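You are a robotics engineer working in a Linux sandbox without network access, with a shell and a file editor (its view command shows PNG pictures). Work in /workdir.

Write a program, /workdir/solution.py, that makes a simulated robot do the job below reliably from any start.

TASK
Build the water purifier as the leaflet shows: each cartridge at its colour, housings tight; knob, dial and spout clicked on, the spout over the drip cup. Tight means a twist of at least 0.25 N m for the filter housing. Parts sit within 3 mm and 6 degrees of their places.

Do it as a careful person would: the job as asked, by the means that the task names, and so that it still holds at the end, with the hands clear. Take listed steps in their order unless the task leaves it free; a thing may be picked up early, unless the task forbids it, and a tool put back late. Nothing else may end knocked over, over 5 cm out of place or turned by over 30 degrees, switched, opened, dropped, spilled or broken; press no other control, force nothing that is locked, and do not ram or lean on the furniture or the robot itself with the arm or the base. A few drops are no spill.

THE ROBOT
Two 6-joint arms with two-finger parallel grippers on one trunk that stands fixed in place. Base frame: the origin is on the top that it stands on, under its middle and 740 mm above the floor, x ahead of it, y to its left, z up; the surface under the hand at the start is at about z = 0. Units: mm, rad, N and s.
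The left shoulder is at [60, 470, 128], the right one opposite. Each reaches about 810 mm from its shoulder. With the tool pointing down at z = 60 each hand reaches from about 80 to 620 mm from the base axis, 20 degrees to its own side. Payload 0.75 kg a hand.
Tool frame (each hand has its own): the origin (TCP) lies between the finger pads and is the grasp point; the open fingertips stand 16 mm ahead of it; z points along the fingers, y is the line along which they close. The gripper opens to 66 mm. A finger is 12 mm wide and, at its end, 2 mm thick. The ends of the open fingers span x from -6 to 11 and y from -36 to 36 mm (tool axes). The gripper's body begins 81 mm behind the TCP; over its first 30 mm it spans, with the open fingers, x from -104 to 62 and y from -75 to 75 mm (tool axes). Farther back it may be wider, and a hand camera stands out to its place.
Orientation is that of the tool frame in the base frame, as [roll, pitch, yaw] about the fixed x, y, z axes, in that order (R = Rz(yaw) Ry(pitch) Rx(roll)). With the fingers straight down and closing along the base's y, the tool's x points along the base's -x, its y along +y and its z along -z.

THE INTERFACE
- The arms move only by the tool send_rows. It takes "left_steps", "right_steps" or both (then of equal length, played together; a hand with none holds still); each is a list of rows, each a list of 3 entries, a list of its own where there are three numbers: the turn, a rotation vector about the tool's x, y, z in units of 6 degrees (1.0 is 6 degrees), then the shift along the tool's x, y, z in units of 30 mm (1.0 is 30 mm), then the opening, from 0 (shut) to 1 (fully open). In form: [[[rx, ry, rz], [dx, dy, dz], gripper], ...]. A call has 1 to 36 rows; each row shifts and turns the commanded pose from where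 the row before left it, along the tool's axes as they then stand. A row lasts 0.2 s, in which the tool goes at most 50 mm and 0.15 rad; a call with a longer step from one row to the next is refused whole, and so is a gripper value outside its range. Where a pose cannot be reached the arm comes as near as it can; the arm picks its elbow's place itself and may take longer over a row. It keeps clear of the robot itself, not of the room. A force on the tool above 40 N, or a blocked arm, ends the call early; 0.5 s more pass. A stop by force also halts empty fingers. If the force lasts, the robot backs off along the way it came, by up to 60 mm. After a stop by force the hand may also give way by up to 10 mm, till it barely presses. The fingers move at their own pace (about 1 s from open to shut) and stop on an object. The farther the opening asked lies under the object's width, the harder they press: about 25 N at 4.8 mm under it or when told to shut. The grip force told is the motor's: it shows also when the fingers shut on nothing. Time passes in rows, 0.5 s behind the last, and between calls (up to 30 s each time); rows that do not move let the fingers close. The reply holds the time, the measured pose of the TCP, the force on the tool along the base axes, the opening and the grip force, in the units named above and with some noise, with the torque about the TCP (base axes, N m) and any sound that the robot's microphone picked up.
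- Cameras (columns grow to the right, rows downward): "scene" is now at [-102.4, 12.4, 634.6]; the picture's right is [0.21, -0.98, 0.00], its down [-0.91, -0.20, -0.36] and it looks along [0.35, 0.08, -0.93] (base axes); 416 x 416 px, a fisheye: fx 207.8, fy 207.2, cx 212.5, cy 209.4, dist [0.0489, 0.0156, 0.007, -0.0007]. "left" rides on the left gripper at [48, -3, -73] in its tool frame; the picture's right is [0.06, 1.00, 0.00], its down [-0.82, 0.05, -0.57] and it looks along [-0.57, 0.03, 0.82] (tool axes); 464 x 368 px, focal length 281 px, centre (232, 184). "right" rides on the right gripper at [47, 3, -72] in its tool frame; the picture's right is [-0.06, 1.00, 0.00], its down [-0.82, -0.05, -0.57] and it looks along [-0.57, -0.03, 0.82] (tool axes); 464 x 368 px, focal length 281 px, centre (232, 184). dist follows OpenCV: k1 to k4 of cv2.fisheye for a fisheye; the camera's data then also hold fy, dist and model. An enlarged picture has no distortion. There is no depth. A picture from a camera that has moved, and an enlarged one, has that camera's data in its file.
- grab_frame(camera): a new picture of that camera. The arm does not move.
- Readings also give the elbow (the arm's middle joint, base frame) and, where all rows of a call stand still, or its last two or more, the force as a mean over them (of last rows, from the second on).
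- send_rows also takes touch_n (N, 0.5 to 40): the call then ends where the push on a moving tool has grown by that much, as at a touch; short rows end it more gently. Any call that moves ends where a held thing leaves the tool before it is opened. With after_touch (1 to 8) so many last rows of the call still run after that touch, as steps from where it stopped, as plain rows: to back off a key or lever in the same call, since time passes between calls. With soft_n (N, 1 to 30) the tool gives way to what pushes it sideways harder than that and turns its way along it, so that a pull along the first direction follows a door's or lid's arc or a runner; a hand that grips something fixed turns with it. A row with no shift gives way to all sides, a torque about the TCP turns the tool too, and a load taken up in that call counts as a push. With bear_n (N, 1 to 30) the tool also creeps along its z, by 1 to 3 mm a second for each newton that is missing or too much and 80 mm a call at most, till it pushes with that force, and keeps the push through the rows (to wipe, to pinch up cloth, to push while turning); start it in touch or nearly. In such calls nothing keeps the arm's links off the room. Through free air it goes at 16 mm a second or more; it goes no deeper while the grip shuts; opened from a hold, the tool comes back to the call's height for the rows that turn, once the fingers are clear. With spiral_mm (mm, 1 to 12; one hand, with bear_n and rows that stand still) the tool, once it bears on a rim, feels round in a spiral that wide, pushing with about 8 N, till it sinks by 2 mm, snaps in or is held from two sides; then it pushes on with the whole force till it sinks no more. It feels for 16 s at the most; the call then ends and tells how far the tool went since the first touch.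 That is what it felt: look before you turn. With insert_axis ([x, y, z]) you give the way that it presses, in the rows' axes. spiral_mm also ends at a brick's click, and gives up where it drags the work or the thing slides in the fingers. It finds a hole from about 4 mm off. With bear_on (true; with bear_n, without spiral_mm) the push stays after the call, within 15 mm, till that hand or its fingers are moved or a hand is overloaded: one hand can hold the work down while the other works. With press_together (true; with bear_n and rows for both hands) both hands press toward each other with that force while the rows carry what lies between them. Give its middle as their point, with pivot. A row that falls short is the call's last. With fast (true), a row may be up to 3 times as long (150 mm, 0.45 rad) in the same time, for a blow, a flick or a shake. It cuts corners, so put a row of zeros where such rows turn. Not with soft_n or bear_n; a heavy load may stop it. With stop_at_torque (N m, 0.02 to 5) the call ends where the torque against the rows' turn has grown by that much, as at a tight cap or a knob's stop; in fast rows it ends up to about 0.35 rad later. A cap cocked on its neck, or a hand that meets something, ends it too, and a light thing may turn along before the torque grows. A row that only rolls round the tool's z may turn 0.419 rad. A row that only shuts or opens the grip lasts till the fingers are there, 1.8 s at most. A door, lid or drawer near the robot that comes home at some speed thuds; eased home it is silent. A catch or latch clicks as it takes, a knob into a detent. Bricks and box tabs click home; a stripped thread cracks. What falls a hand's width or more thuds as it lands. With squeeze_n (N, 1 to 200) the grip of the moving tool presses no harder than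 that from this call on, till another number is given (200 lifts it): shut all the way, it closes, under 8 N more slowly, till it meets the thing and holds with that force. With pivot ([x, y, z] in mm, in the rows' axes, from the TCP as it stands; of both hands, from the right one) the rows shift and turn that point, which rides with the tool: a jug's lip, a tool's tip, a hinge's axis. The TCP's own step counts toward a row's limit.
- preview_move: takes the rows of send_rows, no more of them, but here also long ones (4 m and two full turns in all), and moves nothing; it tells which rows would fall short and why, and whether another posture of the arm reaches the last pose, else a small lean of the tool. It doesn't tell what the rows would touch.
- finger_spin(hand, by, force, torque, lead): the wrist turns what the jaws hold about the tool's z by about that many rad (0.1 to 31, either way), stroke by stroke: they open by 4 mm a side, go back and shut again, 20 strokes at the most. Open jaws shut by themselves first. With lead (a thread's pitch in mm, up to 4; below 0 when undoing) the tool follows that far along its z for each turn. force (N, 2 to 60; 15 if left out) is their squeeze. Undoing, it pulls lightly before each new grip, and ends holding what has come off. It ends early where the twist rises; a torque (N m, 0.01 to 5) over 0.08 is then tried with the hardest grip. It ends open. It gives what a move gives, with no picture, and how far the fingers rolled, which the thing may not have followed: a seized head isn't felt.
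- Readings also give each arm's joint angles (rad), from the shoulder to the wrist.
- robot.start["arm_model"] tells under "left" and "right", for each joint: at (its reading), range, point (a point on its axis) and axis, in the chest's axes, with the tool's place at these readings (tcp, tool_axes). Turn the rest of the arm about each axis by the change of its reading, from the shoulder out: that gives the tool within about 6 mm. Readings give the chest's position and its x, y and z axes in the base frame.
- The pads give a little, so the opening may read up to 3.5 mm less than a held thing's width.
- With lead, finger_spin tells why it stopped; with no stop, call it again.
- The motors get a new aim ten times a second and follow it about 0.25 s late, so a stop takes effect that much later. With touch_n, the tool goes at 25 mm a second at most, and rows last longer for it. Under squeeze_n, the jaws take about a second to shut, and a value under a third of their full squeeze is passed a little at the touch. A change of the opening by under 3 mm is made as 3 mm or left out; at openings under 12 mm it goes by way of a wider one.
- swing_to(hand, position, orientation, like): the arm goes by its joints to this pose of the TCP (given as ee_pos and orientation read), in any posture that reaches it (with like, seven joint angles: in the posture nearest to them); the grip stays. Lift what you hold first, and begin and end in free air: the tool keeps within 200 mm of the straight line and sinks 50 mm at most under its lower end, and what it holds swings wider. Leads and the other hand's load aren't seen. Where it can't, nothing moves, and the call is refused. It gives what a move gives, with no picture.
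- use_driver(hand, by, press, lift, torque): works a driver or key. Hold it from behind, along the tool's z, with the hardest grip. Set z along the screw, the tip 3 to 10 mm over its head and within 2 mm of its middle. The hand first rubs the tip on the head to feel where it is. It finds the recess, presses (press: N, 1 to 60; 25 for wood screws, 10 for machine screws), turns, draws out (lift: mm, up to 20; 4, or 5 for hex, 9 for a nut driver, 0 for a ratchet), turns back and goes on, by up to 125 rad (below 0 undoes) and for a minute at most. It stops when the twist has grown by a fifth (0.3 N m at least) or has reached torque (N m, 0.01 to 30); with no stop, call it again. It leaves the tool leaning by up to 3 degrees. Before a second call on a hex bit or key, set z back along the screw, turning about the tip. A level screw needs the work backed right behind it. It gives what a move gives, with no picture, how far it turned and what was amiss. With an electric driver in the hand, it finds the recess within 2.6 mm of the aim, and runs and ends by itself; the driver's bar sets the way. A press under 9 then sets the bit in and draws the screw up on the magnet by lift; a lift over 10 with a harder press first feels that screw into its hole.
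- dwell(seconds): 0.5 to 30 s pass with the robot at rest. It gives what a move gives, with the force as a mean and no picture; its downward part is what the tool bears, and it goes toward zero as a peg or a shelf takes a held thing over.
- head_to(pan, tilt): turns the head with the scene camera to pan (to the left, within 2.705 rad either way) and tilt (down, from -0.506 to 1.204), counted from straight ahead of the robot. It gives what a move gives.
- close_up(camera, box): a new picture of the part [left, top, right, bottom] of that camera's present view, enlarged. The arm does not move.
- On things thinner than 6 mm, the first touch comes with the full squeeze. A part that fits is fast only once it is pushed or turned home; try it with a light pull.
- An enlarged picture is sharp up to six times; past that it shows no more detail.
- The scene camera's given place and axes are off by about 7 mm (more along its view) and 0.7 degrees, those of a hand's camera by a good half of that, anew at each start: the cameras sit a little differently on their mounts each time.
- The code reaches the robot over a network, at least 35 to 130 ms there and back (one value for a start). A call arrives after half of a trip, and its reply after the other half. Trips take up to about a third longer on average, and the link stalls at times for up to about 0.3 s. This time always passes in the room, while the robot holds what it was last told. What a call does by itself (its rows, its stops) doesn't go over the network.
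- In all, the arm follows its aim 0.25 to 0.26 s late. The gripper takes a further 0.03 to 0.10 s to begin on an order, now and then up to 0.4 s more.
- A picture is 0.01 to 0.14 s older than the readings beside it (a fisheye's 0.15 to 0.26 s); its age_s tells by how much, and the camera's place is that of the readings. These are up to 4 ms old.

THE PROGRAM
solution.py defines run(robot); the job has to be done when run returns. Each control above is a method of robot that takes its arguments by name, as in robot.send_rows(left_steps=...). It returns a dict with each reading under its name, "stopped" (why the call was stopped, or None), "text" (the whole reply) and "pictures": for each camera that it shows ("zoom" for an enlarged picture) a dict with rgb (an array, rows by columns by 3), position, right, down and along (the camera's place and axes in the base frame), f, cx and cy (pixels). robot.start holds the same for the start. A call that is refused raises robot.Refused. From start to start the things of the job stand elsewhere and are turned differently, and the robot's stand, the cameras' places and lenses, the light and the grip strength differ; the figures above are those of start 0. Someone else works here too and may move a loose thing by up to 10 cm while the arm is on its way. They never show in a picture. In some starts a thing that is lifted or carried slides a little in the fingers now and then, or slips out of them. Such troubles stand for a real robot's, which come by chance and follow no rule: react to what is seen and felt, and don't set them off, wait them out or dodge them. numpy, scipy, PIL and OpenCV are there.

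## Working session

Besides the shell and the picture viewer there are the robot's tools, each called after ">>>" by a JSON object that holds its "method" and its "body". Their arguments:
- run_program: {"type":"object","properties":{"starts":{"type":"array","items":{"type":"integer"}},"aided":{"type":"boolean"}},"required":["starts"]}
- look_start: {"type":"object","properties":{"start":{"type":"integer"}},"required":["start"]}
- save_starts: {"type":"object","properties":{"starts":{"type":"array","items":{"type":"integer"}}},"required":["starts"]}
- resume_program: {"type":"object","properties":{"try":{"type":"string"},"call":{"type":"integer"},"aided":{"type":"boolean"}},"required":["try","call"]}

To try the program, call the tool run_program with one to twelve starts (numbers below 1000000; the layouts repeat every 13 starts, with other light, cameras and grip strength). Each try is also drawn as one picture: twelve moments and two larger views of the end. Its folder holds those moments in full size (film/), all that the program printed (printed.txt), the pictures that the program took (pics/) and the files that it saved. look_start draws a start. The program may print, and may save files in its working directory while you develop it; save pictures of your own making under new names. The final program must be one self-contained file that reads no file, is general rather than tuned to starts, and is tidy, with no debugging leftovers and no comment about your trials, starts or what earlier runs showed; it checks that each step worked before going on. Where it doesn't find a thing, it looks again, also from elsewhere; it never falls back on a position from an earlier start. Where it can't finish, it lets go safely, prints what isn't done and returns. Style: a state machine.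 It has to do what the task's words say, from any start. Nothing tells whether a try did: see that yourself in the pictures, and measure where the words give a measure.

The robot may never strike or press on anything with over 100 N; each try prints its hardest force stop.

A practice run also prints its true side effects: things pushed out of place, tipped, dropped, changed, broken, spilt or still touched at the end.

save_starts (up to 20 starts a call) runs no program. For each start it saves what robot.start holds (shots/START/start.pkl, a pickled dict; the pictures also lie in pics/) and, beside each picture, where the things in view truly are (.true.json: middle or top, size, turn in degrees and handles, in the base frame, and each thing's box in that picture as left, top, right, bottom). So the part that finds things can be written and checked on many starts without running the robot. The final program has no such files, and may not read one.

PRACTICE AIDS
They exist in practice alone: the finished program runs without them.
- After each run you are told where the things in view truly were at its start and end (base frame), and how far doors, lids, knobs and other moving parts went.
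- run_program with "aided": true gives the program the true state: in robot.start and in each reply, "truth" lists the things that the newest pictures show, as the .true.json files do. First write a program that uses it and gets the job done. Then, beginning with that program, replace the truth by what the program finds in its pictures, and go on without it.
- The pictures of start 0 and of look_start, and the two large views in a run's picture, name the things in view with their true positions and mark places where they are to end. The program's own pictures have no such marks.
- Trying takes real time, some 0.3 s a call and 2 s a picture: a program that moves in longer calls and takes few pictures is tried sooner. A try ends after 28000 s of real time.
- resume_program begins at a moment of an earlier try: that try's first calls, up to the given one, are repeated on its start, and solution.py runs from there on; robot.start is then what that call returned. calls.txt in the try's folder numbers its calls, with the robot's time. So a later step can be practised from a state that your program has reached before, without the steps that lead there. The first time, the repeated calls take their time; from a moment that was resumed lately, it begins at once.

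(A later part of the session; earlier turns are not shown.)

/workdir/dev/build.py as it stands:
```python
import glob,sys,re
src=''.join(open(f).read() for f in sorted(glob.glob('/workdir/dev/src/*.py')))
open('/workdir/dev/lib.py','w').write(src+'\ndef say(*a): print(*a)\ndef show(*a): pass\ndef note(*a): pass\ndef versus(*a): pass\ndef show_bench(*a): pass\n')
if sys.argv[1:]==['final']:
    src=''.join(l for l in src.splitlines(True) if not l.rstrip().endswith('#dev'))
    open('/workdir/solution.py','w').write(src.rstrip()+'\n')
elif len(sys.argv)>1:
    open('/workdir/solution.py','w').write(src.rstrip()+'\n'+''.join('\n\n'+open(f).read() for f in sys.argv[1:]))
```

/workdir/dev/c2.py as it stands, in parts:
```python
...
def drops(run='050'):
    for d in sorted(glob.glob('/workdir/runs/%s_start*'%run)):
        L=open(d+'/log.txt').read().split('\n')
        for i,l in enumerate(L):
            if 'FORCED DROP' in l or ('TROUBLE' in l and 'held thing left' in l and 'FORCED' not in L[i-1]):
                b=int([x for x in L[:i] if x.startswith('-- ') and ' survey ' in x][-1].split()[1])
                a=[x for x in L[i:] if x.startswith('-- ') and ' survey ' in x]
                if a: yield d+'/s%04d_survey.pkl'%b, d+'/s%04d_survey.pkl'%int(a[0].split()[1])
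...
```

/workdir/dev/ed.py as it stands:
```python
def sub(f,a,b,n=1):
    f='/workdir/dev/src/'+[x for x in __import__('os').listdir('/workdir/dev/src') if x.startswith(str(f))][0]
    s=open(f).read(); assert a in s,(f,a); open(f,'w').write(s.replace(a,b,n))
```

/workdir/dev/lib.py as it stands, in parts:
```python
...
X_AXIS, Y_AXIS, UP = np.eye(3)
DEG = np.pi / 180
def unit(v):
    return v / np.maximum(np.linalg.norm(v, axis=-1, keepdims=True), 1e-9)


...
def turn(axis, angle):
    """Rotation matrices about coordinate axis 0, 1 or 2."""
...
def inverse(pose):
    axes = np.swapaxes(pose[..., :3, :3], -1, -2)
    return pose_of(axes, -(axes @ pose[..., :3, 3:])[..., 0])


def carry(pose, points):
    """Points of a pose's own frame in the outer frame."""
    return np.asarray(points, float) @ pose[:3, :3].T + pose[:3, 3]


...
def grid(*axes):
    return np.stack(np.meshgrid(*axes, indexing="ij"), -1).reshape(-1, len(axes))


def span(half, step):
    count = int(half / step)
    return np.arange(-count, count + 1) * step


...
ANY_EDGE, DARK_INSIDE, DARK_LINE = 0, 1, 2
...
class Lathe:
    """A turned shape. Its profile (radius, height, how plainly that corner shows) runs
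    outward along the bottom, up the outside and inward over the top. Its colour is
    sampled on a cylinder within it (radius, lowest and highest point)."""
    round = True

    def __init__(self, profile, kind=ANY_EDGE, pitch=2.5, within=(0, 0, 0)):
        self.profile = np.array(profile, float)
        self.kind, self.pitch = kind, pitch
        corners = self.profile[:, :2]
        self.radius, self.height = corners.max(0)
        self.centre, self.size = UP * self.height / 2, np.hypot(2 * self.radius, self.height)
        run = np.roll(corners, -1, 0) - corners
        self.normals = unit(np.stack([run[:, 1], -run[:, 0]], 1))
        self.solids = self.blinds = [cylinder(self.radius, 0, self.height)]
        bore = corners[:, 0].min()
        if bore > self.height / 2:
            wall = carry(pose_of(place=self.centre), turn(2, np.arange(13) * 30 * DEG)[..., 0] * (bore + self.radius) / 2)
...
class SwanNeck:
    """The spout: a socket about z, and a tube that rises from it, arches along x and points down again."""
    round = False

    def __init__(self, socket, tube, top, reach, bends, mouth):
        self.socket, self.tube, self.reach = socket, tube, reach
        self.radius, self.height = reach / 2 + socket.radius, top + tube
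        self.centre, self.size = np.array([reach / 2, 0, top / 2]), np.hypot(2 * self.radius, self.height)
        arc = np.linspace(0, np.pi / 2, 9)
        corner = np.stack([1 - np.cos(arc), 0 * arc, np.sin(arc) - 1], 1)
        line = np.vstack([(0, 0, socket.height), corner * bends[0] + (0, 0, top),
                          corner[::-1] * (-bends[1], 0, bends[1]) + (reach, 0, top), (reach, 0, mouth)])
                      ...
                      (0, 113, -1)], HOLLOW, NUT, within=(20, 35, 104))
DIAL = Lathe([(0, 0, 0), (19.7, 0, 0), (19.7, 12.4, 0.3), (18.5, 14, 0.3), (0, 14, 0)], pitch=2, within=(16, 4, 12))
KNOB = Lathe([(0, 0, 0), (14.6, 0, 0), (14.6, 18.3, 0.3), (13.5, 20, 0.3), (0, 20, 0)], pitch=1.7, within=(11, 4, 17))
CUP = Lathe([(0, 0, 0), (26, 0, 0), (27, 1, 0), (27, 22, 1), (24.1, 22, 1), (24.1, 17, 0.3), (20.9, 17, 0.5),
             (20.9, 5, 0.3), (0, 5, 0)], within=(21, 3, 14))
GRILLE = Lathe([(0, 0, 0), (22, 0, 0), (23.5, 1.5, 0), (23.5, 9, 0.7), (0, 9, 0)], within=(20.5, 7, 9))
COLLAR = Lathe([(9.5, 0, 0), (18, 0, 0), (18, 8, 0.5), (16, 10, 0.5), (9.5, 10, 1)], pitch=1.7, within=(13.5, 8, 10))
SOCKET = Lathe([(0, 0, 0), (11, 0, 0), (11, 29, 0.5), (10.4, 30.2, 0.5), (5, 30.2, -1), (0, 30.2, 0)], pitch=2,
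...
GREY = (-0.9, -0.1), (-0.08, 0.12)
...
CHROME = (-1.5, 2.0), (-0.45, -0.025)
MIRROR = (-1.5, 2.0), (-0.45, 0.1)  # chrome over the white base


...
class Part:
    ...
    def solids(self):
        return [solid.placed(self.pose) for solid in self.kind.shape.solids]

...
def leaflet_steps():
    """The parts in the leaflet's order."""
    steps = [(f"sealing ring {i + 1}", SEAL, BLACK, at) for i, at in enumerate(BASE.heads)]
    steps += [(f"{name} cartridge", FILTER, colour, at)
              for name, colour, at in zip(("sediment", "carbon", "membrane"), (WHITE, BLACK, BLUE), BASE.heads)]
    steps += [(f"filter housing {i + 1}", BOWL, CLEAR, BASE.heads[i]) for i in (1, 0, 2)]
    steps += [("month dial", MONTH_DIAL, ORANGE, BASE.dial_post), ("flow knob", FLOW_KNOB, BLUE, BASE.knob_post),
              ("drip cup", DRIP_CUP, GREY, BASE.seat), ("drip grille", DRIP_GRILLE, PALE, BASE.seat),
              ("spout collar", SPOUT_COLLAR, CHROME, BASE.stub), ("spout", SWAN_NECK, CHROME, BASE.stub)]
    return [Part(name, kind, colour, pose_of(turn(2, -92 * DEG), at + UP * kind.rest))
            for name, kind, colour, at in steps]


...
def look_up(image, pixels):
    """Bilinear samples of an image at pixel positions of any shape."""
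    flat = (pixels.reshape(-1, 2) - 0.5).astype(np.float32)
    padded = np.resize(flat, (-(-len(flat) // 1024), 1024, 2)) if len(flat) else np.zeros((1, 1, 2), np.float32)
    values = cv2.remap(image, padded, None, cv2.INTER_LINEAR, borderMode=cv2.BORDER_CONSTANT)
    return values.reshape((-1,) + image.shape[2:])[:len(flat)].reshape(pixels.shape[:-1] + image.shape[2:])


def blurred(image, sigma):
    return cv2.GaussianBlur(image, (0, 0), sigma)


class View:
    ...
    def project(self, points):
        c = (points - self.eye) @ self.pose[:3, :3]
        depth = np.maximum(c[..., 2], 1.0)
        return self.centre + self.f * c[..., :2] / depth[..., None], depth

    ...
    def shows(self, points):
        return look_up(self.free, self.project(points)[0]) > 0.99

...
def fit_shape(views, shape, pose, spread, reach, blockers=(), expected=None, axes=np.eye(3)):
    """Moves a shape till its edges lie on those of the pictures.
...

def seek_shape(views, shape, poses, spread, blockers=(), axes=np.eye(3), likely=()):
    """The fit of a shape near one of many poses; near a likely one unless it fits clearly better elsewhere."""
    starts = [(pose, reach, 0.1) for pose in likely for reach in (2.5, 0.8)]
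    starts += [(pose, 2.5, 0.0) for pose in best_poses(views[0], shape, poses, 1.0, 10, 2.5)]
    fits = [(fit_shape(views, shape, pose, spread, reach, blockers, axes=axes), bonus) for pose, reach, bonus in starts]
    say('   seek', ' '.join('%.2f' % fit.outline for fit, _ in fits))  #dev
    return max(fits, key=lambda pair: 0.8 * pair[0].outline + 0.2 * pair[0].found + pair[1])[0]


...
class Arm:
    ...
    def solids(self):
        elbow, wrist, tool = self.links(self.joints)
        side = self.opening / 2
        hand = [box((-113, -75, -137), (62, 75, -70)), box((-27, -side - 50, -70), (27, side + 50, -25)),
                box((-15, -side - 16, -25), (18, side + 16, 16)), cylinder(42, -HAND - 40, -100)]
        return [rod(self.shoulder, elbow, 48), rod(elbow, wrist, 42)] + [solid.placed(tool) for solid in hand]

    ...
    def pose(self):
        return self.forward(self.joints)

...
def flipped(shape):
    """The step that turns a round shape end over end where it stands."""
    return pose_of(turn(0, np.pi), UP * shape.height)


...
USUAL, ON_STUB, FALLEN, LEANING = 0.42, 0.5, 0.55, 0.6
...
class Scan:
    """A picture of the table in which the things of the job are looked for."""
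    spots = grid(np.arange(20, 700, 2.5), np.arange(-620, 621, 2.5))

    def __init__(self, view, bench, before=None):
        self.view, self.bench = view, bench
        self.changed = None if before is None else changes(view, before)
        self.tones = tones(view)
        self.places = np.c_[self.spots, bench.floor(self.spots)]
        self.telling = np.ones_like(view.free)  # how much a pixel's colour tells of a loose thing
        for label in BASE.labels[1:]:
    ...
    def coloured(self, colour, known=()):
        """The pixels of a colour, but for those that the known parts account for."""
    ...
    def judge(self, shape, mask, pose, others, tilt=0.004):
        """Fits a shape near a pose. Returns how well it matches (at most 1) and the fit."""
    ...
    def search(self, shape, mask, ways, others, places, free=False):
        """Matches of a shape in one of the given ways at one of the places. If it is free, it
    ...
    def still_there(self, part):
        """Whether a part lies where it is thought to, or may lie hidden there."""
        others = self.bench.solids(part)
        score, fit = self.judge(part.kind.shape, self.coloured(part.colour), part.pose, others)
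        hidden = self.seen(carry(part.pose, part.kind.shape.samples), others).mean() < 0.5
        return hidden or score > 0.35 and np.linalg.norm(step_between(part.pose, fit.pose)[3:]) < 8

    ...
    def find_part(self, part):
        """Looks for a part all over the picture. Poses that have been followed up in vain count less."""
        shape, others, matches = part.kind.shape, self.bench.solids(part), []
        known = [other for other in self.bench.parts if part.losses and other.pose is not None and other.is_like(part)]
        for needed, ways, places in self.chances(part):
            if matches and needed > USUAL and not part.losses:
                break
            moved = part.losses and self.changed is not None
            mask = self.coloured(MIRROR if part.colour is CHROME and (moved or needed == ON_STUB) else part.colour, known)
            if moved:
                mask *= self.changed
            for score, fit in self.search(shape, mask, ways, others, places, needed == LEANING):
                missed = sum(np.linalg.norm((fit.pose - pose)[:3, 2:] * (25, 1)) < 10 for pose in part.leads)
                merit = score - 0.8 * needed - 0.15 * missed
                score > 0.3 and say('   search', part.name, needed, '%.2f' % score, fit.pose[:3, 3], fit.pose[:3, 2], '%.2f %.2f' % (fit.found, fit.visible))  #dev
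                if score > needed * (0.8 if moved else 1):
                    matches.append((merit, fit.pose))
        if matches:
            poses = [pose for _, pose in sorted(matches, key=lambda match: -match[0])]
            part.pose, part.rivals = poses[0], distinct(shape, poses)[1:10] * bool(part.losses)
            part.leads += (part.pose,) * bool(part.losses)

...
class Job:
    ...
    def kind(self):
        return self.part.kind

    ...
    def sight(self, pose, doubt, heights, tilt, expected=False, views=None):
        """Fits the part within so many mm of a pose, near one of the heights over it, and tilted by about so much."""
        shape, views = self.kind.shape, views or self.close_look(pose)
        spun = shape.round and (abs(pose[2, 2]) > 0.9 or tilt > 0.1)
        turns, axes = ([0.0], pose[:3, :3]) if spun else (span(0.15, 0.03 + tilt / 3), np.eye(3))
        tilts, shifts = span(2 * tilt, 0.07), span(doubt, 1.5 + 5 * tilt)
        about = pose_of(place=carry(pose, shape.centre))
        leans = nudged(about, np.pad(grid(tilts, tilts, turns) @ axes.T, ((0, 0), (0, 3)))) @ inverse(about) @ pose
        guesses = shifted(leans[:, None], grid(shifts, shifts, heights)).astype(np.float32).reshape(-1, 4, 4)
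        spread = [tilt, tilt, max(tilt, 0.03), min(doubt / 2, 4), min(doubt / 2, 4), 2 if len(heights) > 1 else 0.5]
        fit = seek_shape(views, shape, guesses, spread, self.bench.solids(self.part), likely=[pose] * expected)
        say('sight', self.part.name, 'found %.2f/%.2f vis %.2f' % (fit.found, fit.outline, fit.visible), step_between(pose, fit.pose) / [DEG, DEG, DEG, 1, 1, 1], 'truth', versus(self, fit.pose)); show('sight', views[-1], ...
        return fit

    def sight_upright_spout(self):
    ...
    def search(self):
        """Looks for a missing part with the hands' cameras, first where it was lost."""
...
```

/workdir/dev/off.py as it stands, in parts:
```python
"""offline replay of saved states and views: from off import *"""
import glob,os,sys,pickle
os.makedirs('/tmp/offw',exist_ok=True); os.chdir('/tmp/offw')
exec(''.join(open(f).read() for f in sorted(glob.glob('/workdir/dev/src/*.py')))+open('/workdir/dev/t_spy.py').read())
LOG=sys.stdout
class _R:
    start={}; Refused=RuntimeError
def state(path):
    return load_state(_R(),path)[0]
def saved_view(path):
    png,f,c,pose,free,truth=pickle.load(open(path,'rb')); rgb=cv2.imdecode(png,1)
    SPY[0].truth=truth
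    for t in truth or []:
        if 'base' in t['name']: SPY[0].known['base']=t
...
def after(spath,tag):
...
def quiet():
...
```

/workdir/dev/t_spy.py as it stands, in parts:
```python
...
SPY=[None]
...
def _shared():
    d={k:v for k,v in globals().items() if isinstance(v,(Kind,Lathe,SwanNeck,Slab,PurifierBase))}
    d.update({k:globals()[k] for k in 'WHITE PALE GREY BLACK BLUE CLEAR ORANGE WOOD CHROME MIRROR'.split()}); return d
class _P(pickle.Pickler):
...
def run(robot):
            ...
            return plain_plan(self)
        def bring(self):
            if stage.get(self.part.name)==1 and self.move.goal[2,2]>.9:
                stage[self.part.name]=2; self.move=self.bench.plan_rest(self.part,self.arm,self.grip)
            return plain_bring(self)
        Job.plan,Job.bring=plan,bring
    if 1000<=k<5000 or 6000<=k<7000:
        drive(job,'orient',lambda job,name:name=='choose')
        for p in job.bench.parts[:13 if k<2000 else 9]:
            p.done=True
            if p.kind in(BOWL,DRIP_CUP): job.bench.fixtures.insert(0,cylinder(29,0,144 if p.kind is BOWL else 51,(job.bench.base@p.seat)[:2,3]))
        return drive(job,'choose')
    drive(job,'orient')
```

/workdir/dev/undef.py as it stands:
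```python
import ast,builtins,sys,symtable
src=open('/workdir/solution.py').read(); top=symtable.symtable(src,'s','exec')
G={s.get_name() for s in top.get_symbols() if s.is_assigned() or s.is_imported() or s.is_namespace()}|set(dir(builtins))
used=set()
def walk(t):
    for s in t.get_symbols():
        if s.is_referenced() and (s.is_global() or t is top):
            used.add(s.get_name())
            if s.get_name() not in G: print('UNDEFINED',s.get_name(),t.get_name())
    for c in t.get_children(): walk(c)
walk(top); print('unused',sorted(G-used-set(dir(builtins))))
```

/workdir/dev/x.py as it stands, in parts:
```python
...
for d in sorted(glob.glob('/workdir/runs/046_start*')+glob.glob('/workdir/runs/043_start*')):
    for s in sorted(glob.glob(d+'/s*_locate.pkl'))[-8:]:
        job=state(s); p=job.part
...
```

```bash
cd /workdir/dev; cat > e.py <<'E'
from ed import sub
sub(20,'''    sampled on a cylinder within it (radius, lowest and highest point)."""
    round = True

    def __init__(self, profile, kind=ANY_EDGE, pitch=2.5, within=(0, 0, 0)):
        self.profile = np.array(profile, float)
        self.kind, self.pitch = kind, pitch
''','''    sampled on a cylinder within it (radius, lowest and highest point). If its outline is alike
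    from both ends, a mark tells them apart: that end (1 is the top) is not plain between two radii."""
    round = True

    def __init__(self, profile, kind=ANY_EDGE, pitch=2.5, within=(0, 0, 0), mark=None):
        self.profile = np.array(profile, float)
        self.kind, self.pitch, self.mark = kind, pitch, mark
''')
sub(20,'''(0, 14, 0)], pitch=2, within=(16, 4, 12))''','''(0, 14, 0)], pitch=2, within=(16, 4, 12),
             mark=(-1, 1, 8))''')
sub(20,'''(0, 20, 0)], pitch=1.7, within=(11, 4, 17))''','''(0, 20, 0)], pitch=1.7, within=(11, 4, 17),
             mark=(-1, 1, 8))''')
sub(20,'''(0, 5, 0)], within=(21, 3, 14))''','''(0, 5, 0)], within=(21, 3, 14), mark=(1, 16, 25))''')
sub(20,'''(0, 9, 0)], within=(20.5, 7, 9))''','''(0, 9, 0)], within=(20.5, 7, 9), mark=(1, 1, 16))''')
sub(20,'''(9.5, 10, 1)], pitch=1.7, within=(13.5, 8, 10))''','''(9.5, 10, 1)], pitch=1.7, within=(13.5, 8, 10),
               mark=(1, 13.5, 17.2))''')
sub(20,'''    """The spout: a socket about z, and a tube that rises from it, arches along x and points down again."""
    round = False
''','''    """The spout: a socket about z, and a tube that rises from it, arches along x and points down again."""
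    round, mark = False, None
''')
sub(20,'''MIRROR = (-1.5, 2.0), (-0.45, 0.1)  # chrome over the white base
''','''# The wider ranges for a part that has fallen: the cup's outside is like the table, and chrome mirrors the base.
WIDER = {GREY: ((-0.9, 0.5), (-0.1, 0.12)), CHROME: ((-1.5, 2.0), (-0.45, 0.1))}
''')
sub(30,'''def seek_shape(''','''def shows_other_end(view, shape, pose):
    """Whether the end of a marked shape that faces the camera is not the one that the pose would have there."""
    marked, inner, outer = shape.mark
    facing = unit(carry(inverse(pose), view.eye) - shape.centre)[2]
    spokes = turn(2, np.arange(36) * 10 * DEG)[:, None, :, 0] * np.arange(inner, outer, 0.3)[:, None]
    spokes = carry(pose, spokes + UP * shape.height * (facing > 0))
    spokes = spokes[view.shows(spokes).all(1)]
    if abs(facing) < 0.3 or len(spokes) < 12:
        return False
    shades = np.log(look_up(blurred(view.rgb.min(2) + view.rgb.mean(2), 1.5), view.project(spokes)[0]) + 16)
    contrast = np.median(np.abs(shades[:, 6:] - shades[:, :-6]).max(1))
    say('face %.2f contrast %.3f' % (facing, contrast))  #dev
    return (contrast > 0.1) != (facing * marked > 0)


def seek_shape(''')
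sub(65,'''grid(np.arange(20, 700, 2.5), np.arange(-620, 621, 2.5))''','''grid(np.arange(-80, 700, 2.5), np.arange(-620, 621, 2.5))''')
sub(65,'''        score, fit = self.judge(part.kind.shape, self.coloured(part.colour), part.pose, others)
''','''        colour = part.colour if part.pose[2, 2] > 0.9 else WIDER.get(part.colour, part.colour)
        score, fit = self.judge(part.kind.shape, self.coloured(colour), part.pose, others)
''')
sub(65,'''            mask = self.coloured(MIRROR if part.colour is CHROME and (moved or needed == ON_STUB) else part.colour, known)
''','''            vague = moved or needed == ON_STUB or shape is CUP and part.losses and needed > USUAL
            mask = self.coloured(WIDER.get(part.colour, part.colour) if vague else part.colour, known)
''')
sub(80,'''self.bench.solids(self.part), likely=[pose] * expected)
''','''self.bench.solids(self.part), likely=[pose] * expected)
        if self.part.fallen and shape.mark and fit.outline > 0.45 and shows_other_end(views[-1], shape, fit.pose):
            fit = fit_shape(views, shape, fit.pose @ flipped(shape), spread, 2.5, self.bench.solids(self.part))
''')
E
python3 e.py; sed -i 's/ CHROME MIRROR/ CHROME/' t_spy.py; grep -n MIRROR src/* *.py | grep -v lib.py | head; cat > f2.py <<'E'
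# face contrast on saved sight pictures, with the fit started from the truth
from off import *
import re
out=[]
def say(*a): out.append(' '.join(map(str,a)))
def show(*a): pass
KINDS={'month dial':DIAL,'flow knob':KNOB,'drip cup':CUP,'drip grille':GRILLE,'spout collar':COLLAR}
res={}
for d in sys.argv[2:]:
    d='/workdir/runs/'+d
    S=sorted(glob.glob(d+'/s*_locate.pkl')+glob.glob(d+'/s*_inspect.pkl')+glob.glob(d+'/s*_review.pkl'))
    cnt={}
    for s in S:
        try: job=state(s); w=after(s,'sight')
        except Exception as e: continue
        n=job.part.name
        if n not in KINDS or not re.search(sys.argv[1],n): continue
        v=saved_view(w); T=[t for t in SPY[0].truth or [] if t['name']==n]
        if not T: continue
        key=(n,round(T[0]['tilt']/90)); cnt[key]=cnt.get(key,0)+1
        if cnt[key]>4: continue
        sh=KINDS[n]; pose=job.goal if 'inspect' in s else job.part.pose
        fit=job.sight(pose,12,span(6,2),0.02,views=[v])
        if fit.outline<.45: continue
        out.clear(); r=shows_other_end(v,sh,fit.pose)
        if out:
            f,c=float(out[0].split()[1]),float(out[0].split()[3])
            res.setdefault(key,[]).append((c,w[-28:-10]))
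for k in sorted(res): print(k,' '.join('%.2f'%c for c,_ in sorted(res[k])),'|',min(res[k])[1],max(res[k])[1])
E
python3 f2.py . 051_start600{0,2,7} 050_start400{0,1,2,3,5,6,7} 046_start6{4,5,6,7} 2>&1 | tail -20; ls ../runs | grep 046
```

```text
c4.py:15:    m=scan.coloured(MIRROR if p.colour is CHROME else p.colour)*scan.changed
c5.py:8:others=job.bench.solids(p); mask=scan.coloured(MIRROR)*scan.changed; items=[]
e.py:29:sub(20,'''MIRROR = (-1.5, 2.0), (-0.45, 0.1)  # chrome over the white base
e.py:54:sub(65,'''            mask = self.coloured(MIRROR if part.colour is CHROME and (moved or needed == ON_STUB) else part.colour, known)
sight flow knob found 0.65/0.58 vis 1.00 [-0.04 -0.09 -0.   -0.77  1.31  0.21] truth [ 0.7 -1.1  0.6  0.1  0. ]
face 1.00 contrast 0.032
   seek 0.68 0.69 0.69 0.69 0.68 0.29 0.66 0.70 0.69 0.30
sight drip cup found 0.69/0.70 vis 1.00 [ 0.27  0.74  0.01  0.19  0.72 -1.1 ] truth [ 1.2 -0.3 -1.1  0.6  0. ]
face 0.86 contrast 0.492
   seek 0.73 0.72 0.74 0.71 0.73 0.48 0.75 0.43 0.56 0.48
sight drip cup found 0.75/0.75 vis 0.83 [-0.55  0.15  0.07 -1.29 -0.41 -1.02] truth [ 2.2 -0.3 -0.6  0.5  0. ]
face 0.86 contrast 0.429
   seek 0.97 0.98 0.97 0.97 0.97 0.32 0.41 0.98 0.42 0.46
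sight drip grille found 0.98/0.98 vis 1.00 [-0.06  0.32 -0.   -0.52 -0.12 -1.7 ] truth [ 0.1 -1.4 -2.2  0.3  0. ]
face 0.80 contrast 1.051
   seek 0.99 0.00 0.98 0.99 0.00 0.97 0.00 0.96 0.99 0.00
sight drip grille found 0.98/0.99 vis 0.64 [-0.28  0.51  0.01 -0.17  0.31 -0.6 ] truth [ 2.7  0.4 -1.1  0.5  0. ]
face 0.79 contrast 1.357
   seek 0.79 0.79 0.79 0.80 0.80 0.80 0.79 0.79 0.35 0.80
sight spout collar found 0.83/0.80 vis 1.00 [-0.01  0.01  0.01  1.44  0.48  0.14] truth [1.5 0.5 0.1 0.  0. ]
face 0.69 contrast 0.159
   seek 0.93 0.93 0.93 0.93 0.93 0.93 0.93 0.28 0.93 0.93
sight spout collar found 0.92/0.93 vis 0.52 [-0.17  0.25 -0.    1.29  1.47  0.58] truth [3.  0.1 0.7 0.3 0. ]
face 0.69 contrast 0.224
046_start64
046_start65
046_start66
046_start67
046_start68
046_start69
046_start70
046_start71
046_start72
046_start73
```

```bash
cd /workdir/dev; sed -i 's/^def show(\*a): pass/import off; off.say=say; off.show=lambda *a:0/' f2.py; python3 f2.py . 051_start600{0,2,7} 050_start400{0,1,2,3,5,6,7} 046_start{64,65,66,67,68,69,70,71,72,73} 2>&1 | tail -20
```

```text
('drip cup', 0) 0.31 0.31 0.32 0.33 0.33 0.34 0.34 0.35 0.35 0.35 0.36 0.38 0.38 0.39 0.39 0.39 0.40 0.40 0.40 0.40 0.41 0.41 0.41 0.41 0.41 0.41 0.41 0.42 0.42 0.42 0.43 0.43 0.43 0.44 0.45 0.45 0.46 0.46 0.47 0.48 0.48 0.49 0.49 0.52 | /046_start64/w0769 /046_start70/w0758
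('drip cup', 1) 0.22 0.31 0.40 | 51_start6002/w0657 51_start6000/w0538
('drip grille', 0) 0.62 0.86 0.92 0.96 0.98 1.00 1.05 1.09 1.10 1.17 1.23 1.24 1.24 1.27 1.29 1.29 1.36 1.39 1.62 1.68 1.85 1.85 1.86 1.91 1.91 1.92 1.93 1.94 1.99 | /046_start71/w0816 50_start4003/w0338
('flow knob', 0) 0.01 0.01 0.01 0.01 0.01 0.01 0.01 0.01 0.01 0.01 0.01 0.01 0.01 0.01 0.01 0.01 0.01 0.01 0.02 0.02 0.02 0.02 0.02 0.02 0.02 0.02 0.02 0.02 0.02 0.02 0.02 0.03 0.03 0.03 0.03 0.03 0.03 0.03 0.03 0.03 0.03 0.03 0.03 0.04 0.05 | 51_start6002/w0404 /046_start66/w0658
('flow knob', 1) 0.02 0.03 0.04 0.04 0.04 0.04 0.04 0.07 0.54 0.89 0.89 0.92 | 50_start4002/w0184 51_start6007/w0322
('flow knob', 2) 0.45 1.19 1.20 1.26 1.26 1.27 | 51_start6000/w0320 51_start6000/w0339
('month dial', 0) 0.00 0.01 0.01 0.01 0.01 0.01 0.01 0.01 0.01 0.01 0.01 0.01 0.01 0.01 0.01 0.01 0.01 0.02 0.02 0.02 0.02 0.02 0.02 0.02 0.02 0.02 0.02 0.02 0.02 0.02 0.02 0.02 0.02 0.02 0.02 0.03 0.03 0.03 0.03 0.03 0.03 0.04 0.04 0.04 0.04 0.04 0.04 0.05 0.05 0.05 0.05 0.05 0.05 0.09 | 51_start6002/w0334 /046_start67/w0581
('month dial', 1) 0.01 0.03 0.04 0.04 0.06 0.38 0.70 0.72 0.72 0.81 0.87 0.96 | 51_start6000/w0161 51_start6007/w0148
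('month dial', 2) 0.55 0.94 0.98 1.00 1.00 1.01 1.01 1.02 1.03 1.03 1.03 1.04 1.05 1.10 1.11 1.12 1.15 1.17 1.24 | 51_start6000/w0114 51_start6002/w0191
('spout collar', 0) 0.13 0.16 0.17 0.18 0.18 0.22 0.23 0.24 0.25 0.25 0.25 0.26 0.27 0.28 0.28 0.28 0.31 0.34 0.35 0.36 0.41 0.44 0.44 0.60 0.64 0.89 | /046_start73/w0847 /046_start71/w1008
('spout collar', 2) 0.02 | 50_start4007/w0536 50_start4007/w0536
```

```bash
cd /workdir/dev; cat > e.py <<'E'
from ed import sub
sub(20,'''a mark tells them apart: that end (1 is the top) is not plain between two radii."""''','''a mark tells them apart: that end (1 is the top), two radii, and the least contrast between them."""''')
sub(20,'''within=(16, 4, 12),
             mark=(-1, 1, 8))''','''within=(16, 4, 12),
             mark=(-1, 1, 8, 0.2))''')
sub(20,'''mark=(-1, 1, 8))''','''mark=(-1, 1, 8, 0.2))''')
sub(20,'''mark=(1, 16, 25))''','''mark=(1, 16, 25, 0.12))''')
sub(20,'''within=(20.5, 7, 9), mark=(1, 1, 16))''','''within=(20.5, 7, 9),
               mark=(1, 1, 16, 0.3))''')
sub(20,'''mark=(1, 13.5, 17.2))''','''mark=(1, 13.5, 17.2, 0.07))''')
sub(30,'marked, inner, outer = shape.mark','marked, inner, outer, least = shape.mark')
sub(30,'(contrast > 0.1)','(contrast > least)')
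E
python3 e.py; python3 - <<'E'
s=open('t_spy.py').read()
s=s.replace("job.bench.parts[:13 if k<2000 else 9]","job.bench.parts[:13 if k<2000 else 11 if k>=6500 else 9]")
open('t_spy.py','w').write(s)
E
python3 build.py t_spy.py; python3 undef.py; python3 d1.py 0 1 2 3 4 5 6 7 8 9 10 11 12
```

```text
unused ['io', 'load_state', 'run', 'sys']
0 base0.89 2 leaf [570.  73.] 218 94 90 91 98 98(carbon cartridge e9 a1) 98 81 71 67 89 92 77 94 72 75 t 0 12
1 base0.86 2 leaf [573.   3.] 218 95 93 92 98 98 96 88 69 57 87 89 83 92 69 58 t 0 10
2 base0.89 2 leaf [503. -29.] 217 95 93 91 98 98 92 85 67 66 86 80 79 83 65 56 t 0 11
3 base0.88 2 leaf [570.  95.] 217 93 92 93 94 98 95 84 72 60 89 93 73 81 71 68 t 0 11
4 base0.89 2 leaf [508.  75.] 218 93 93 92 94 98 99 88 73 66 85 90 70 91 75 71 t 0 10
5 base0.89 2 leaf [544.   9.] 217 95 94 94 97 99 93 80 69 70 88 87 73 95 78 69 t 0 10
6 base0.89 2 leaf [555. -60.] 218 94 95 92 95 98 97 76 75 69 87 93 82 76 75 61 t 0 10
7 base0.87 2 leaf [570.  72.] 218 92 93 91 99 98 93 84 80 66 91 92 70 92 71 82 t 0 10
8 base0.90 2 leaf [511.  -1.] 216 93 88 90 99 98(carbon cartridge e9 a1) 96 79 72 67(filter housing 3 e8 a1) 89 89 85 91 76 72 t 0 10
9 base0.86 2 leaf [560. -26.] 218 92 95 94 97 98 97 86 75 68 89 93 62 86 72 53 t 0 10
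10 base0.89 2 leaf [555.  84.] 216 91 89 89 98 98 93 81 61 54 89 92 67 84 73 77 t 0 11
11 base0.89 2 leaf [508.  27.] 216 94 94 93 98 98 95 70 69 68 91 89 81 92 77 67 t 0 9
12 base0.85 2 leaf [ 562. -121.] 218 96 94 92 98 98 94 71 62 72 88 94 73 91 75 55 t 0 10
```

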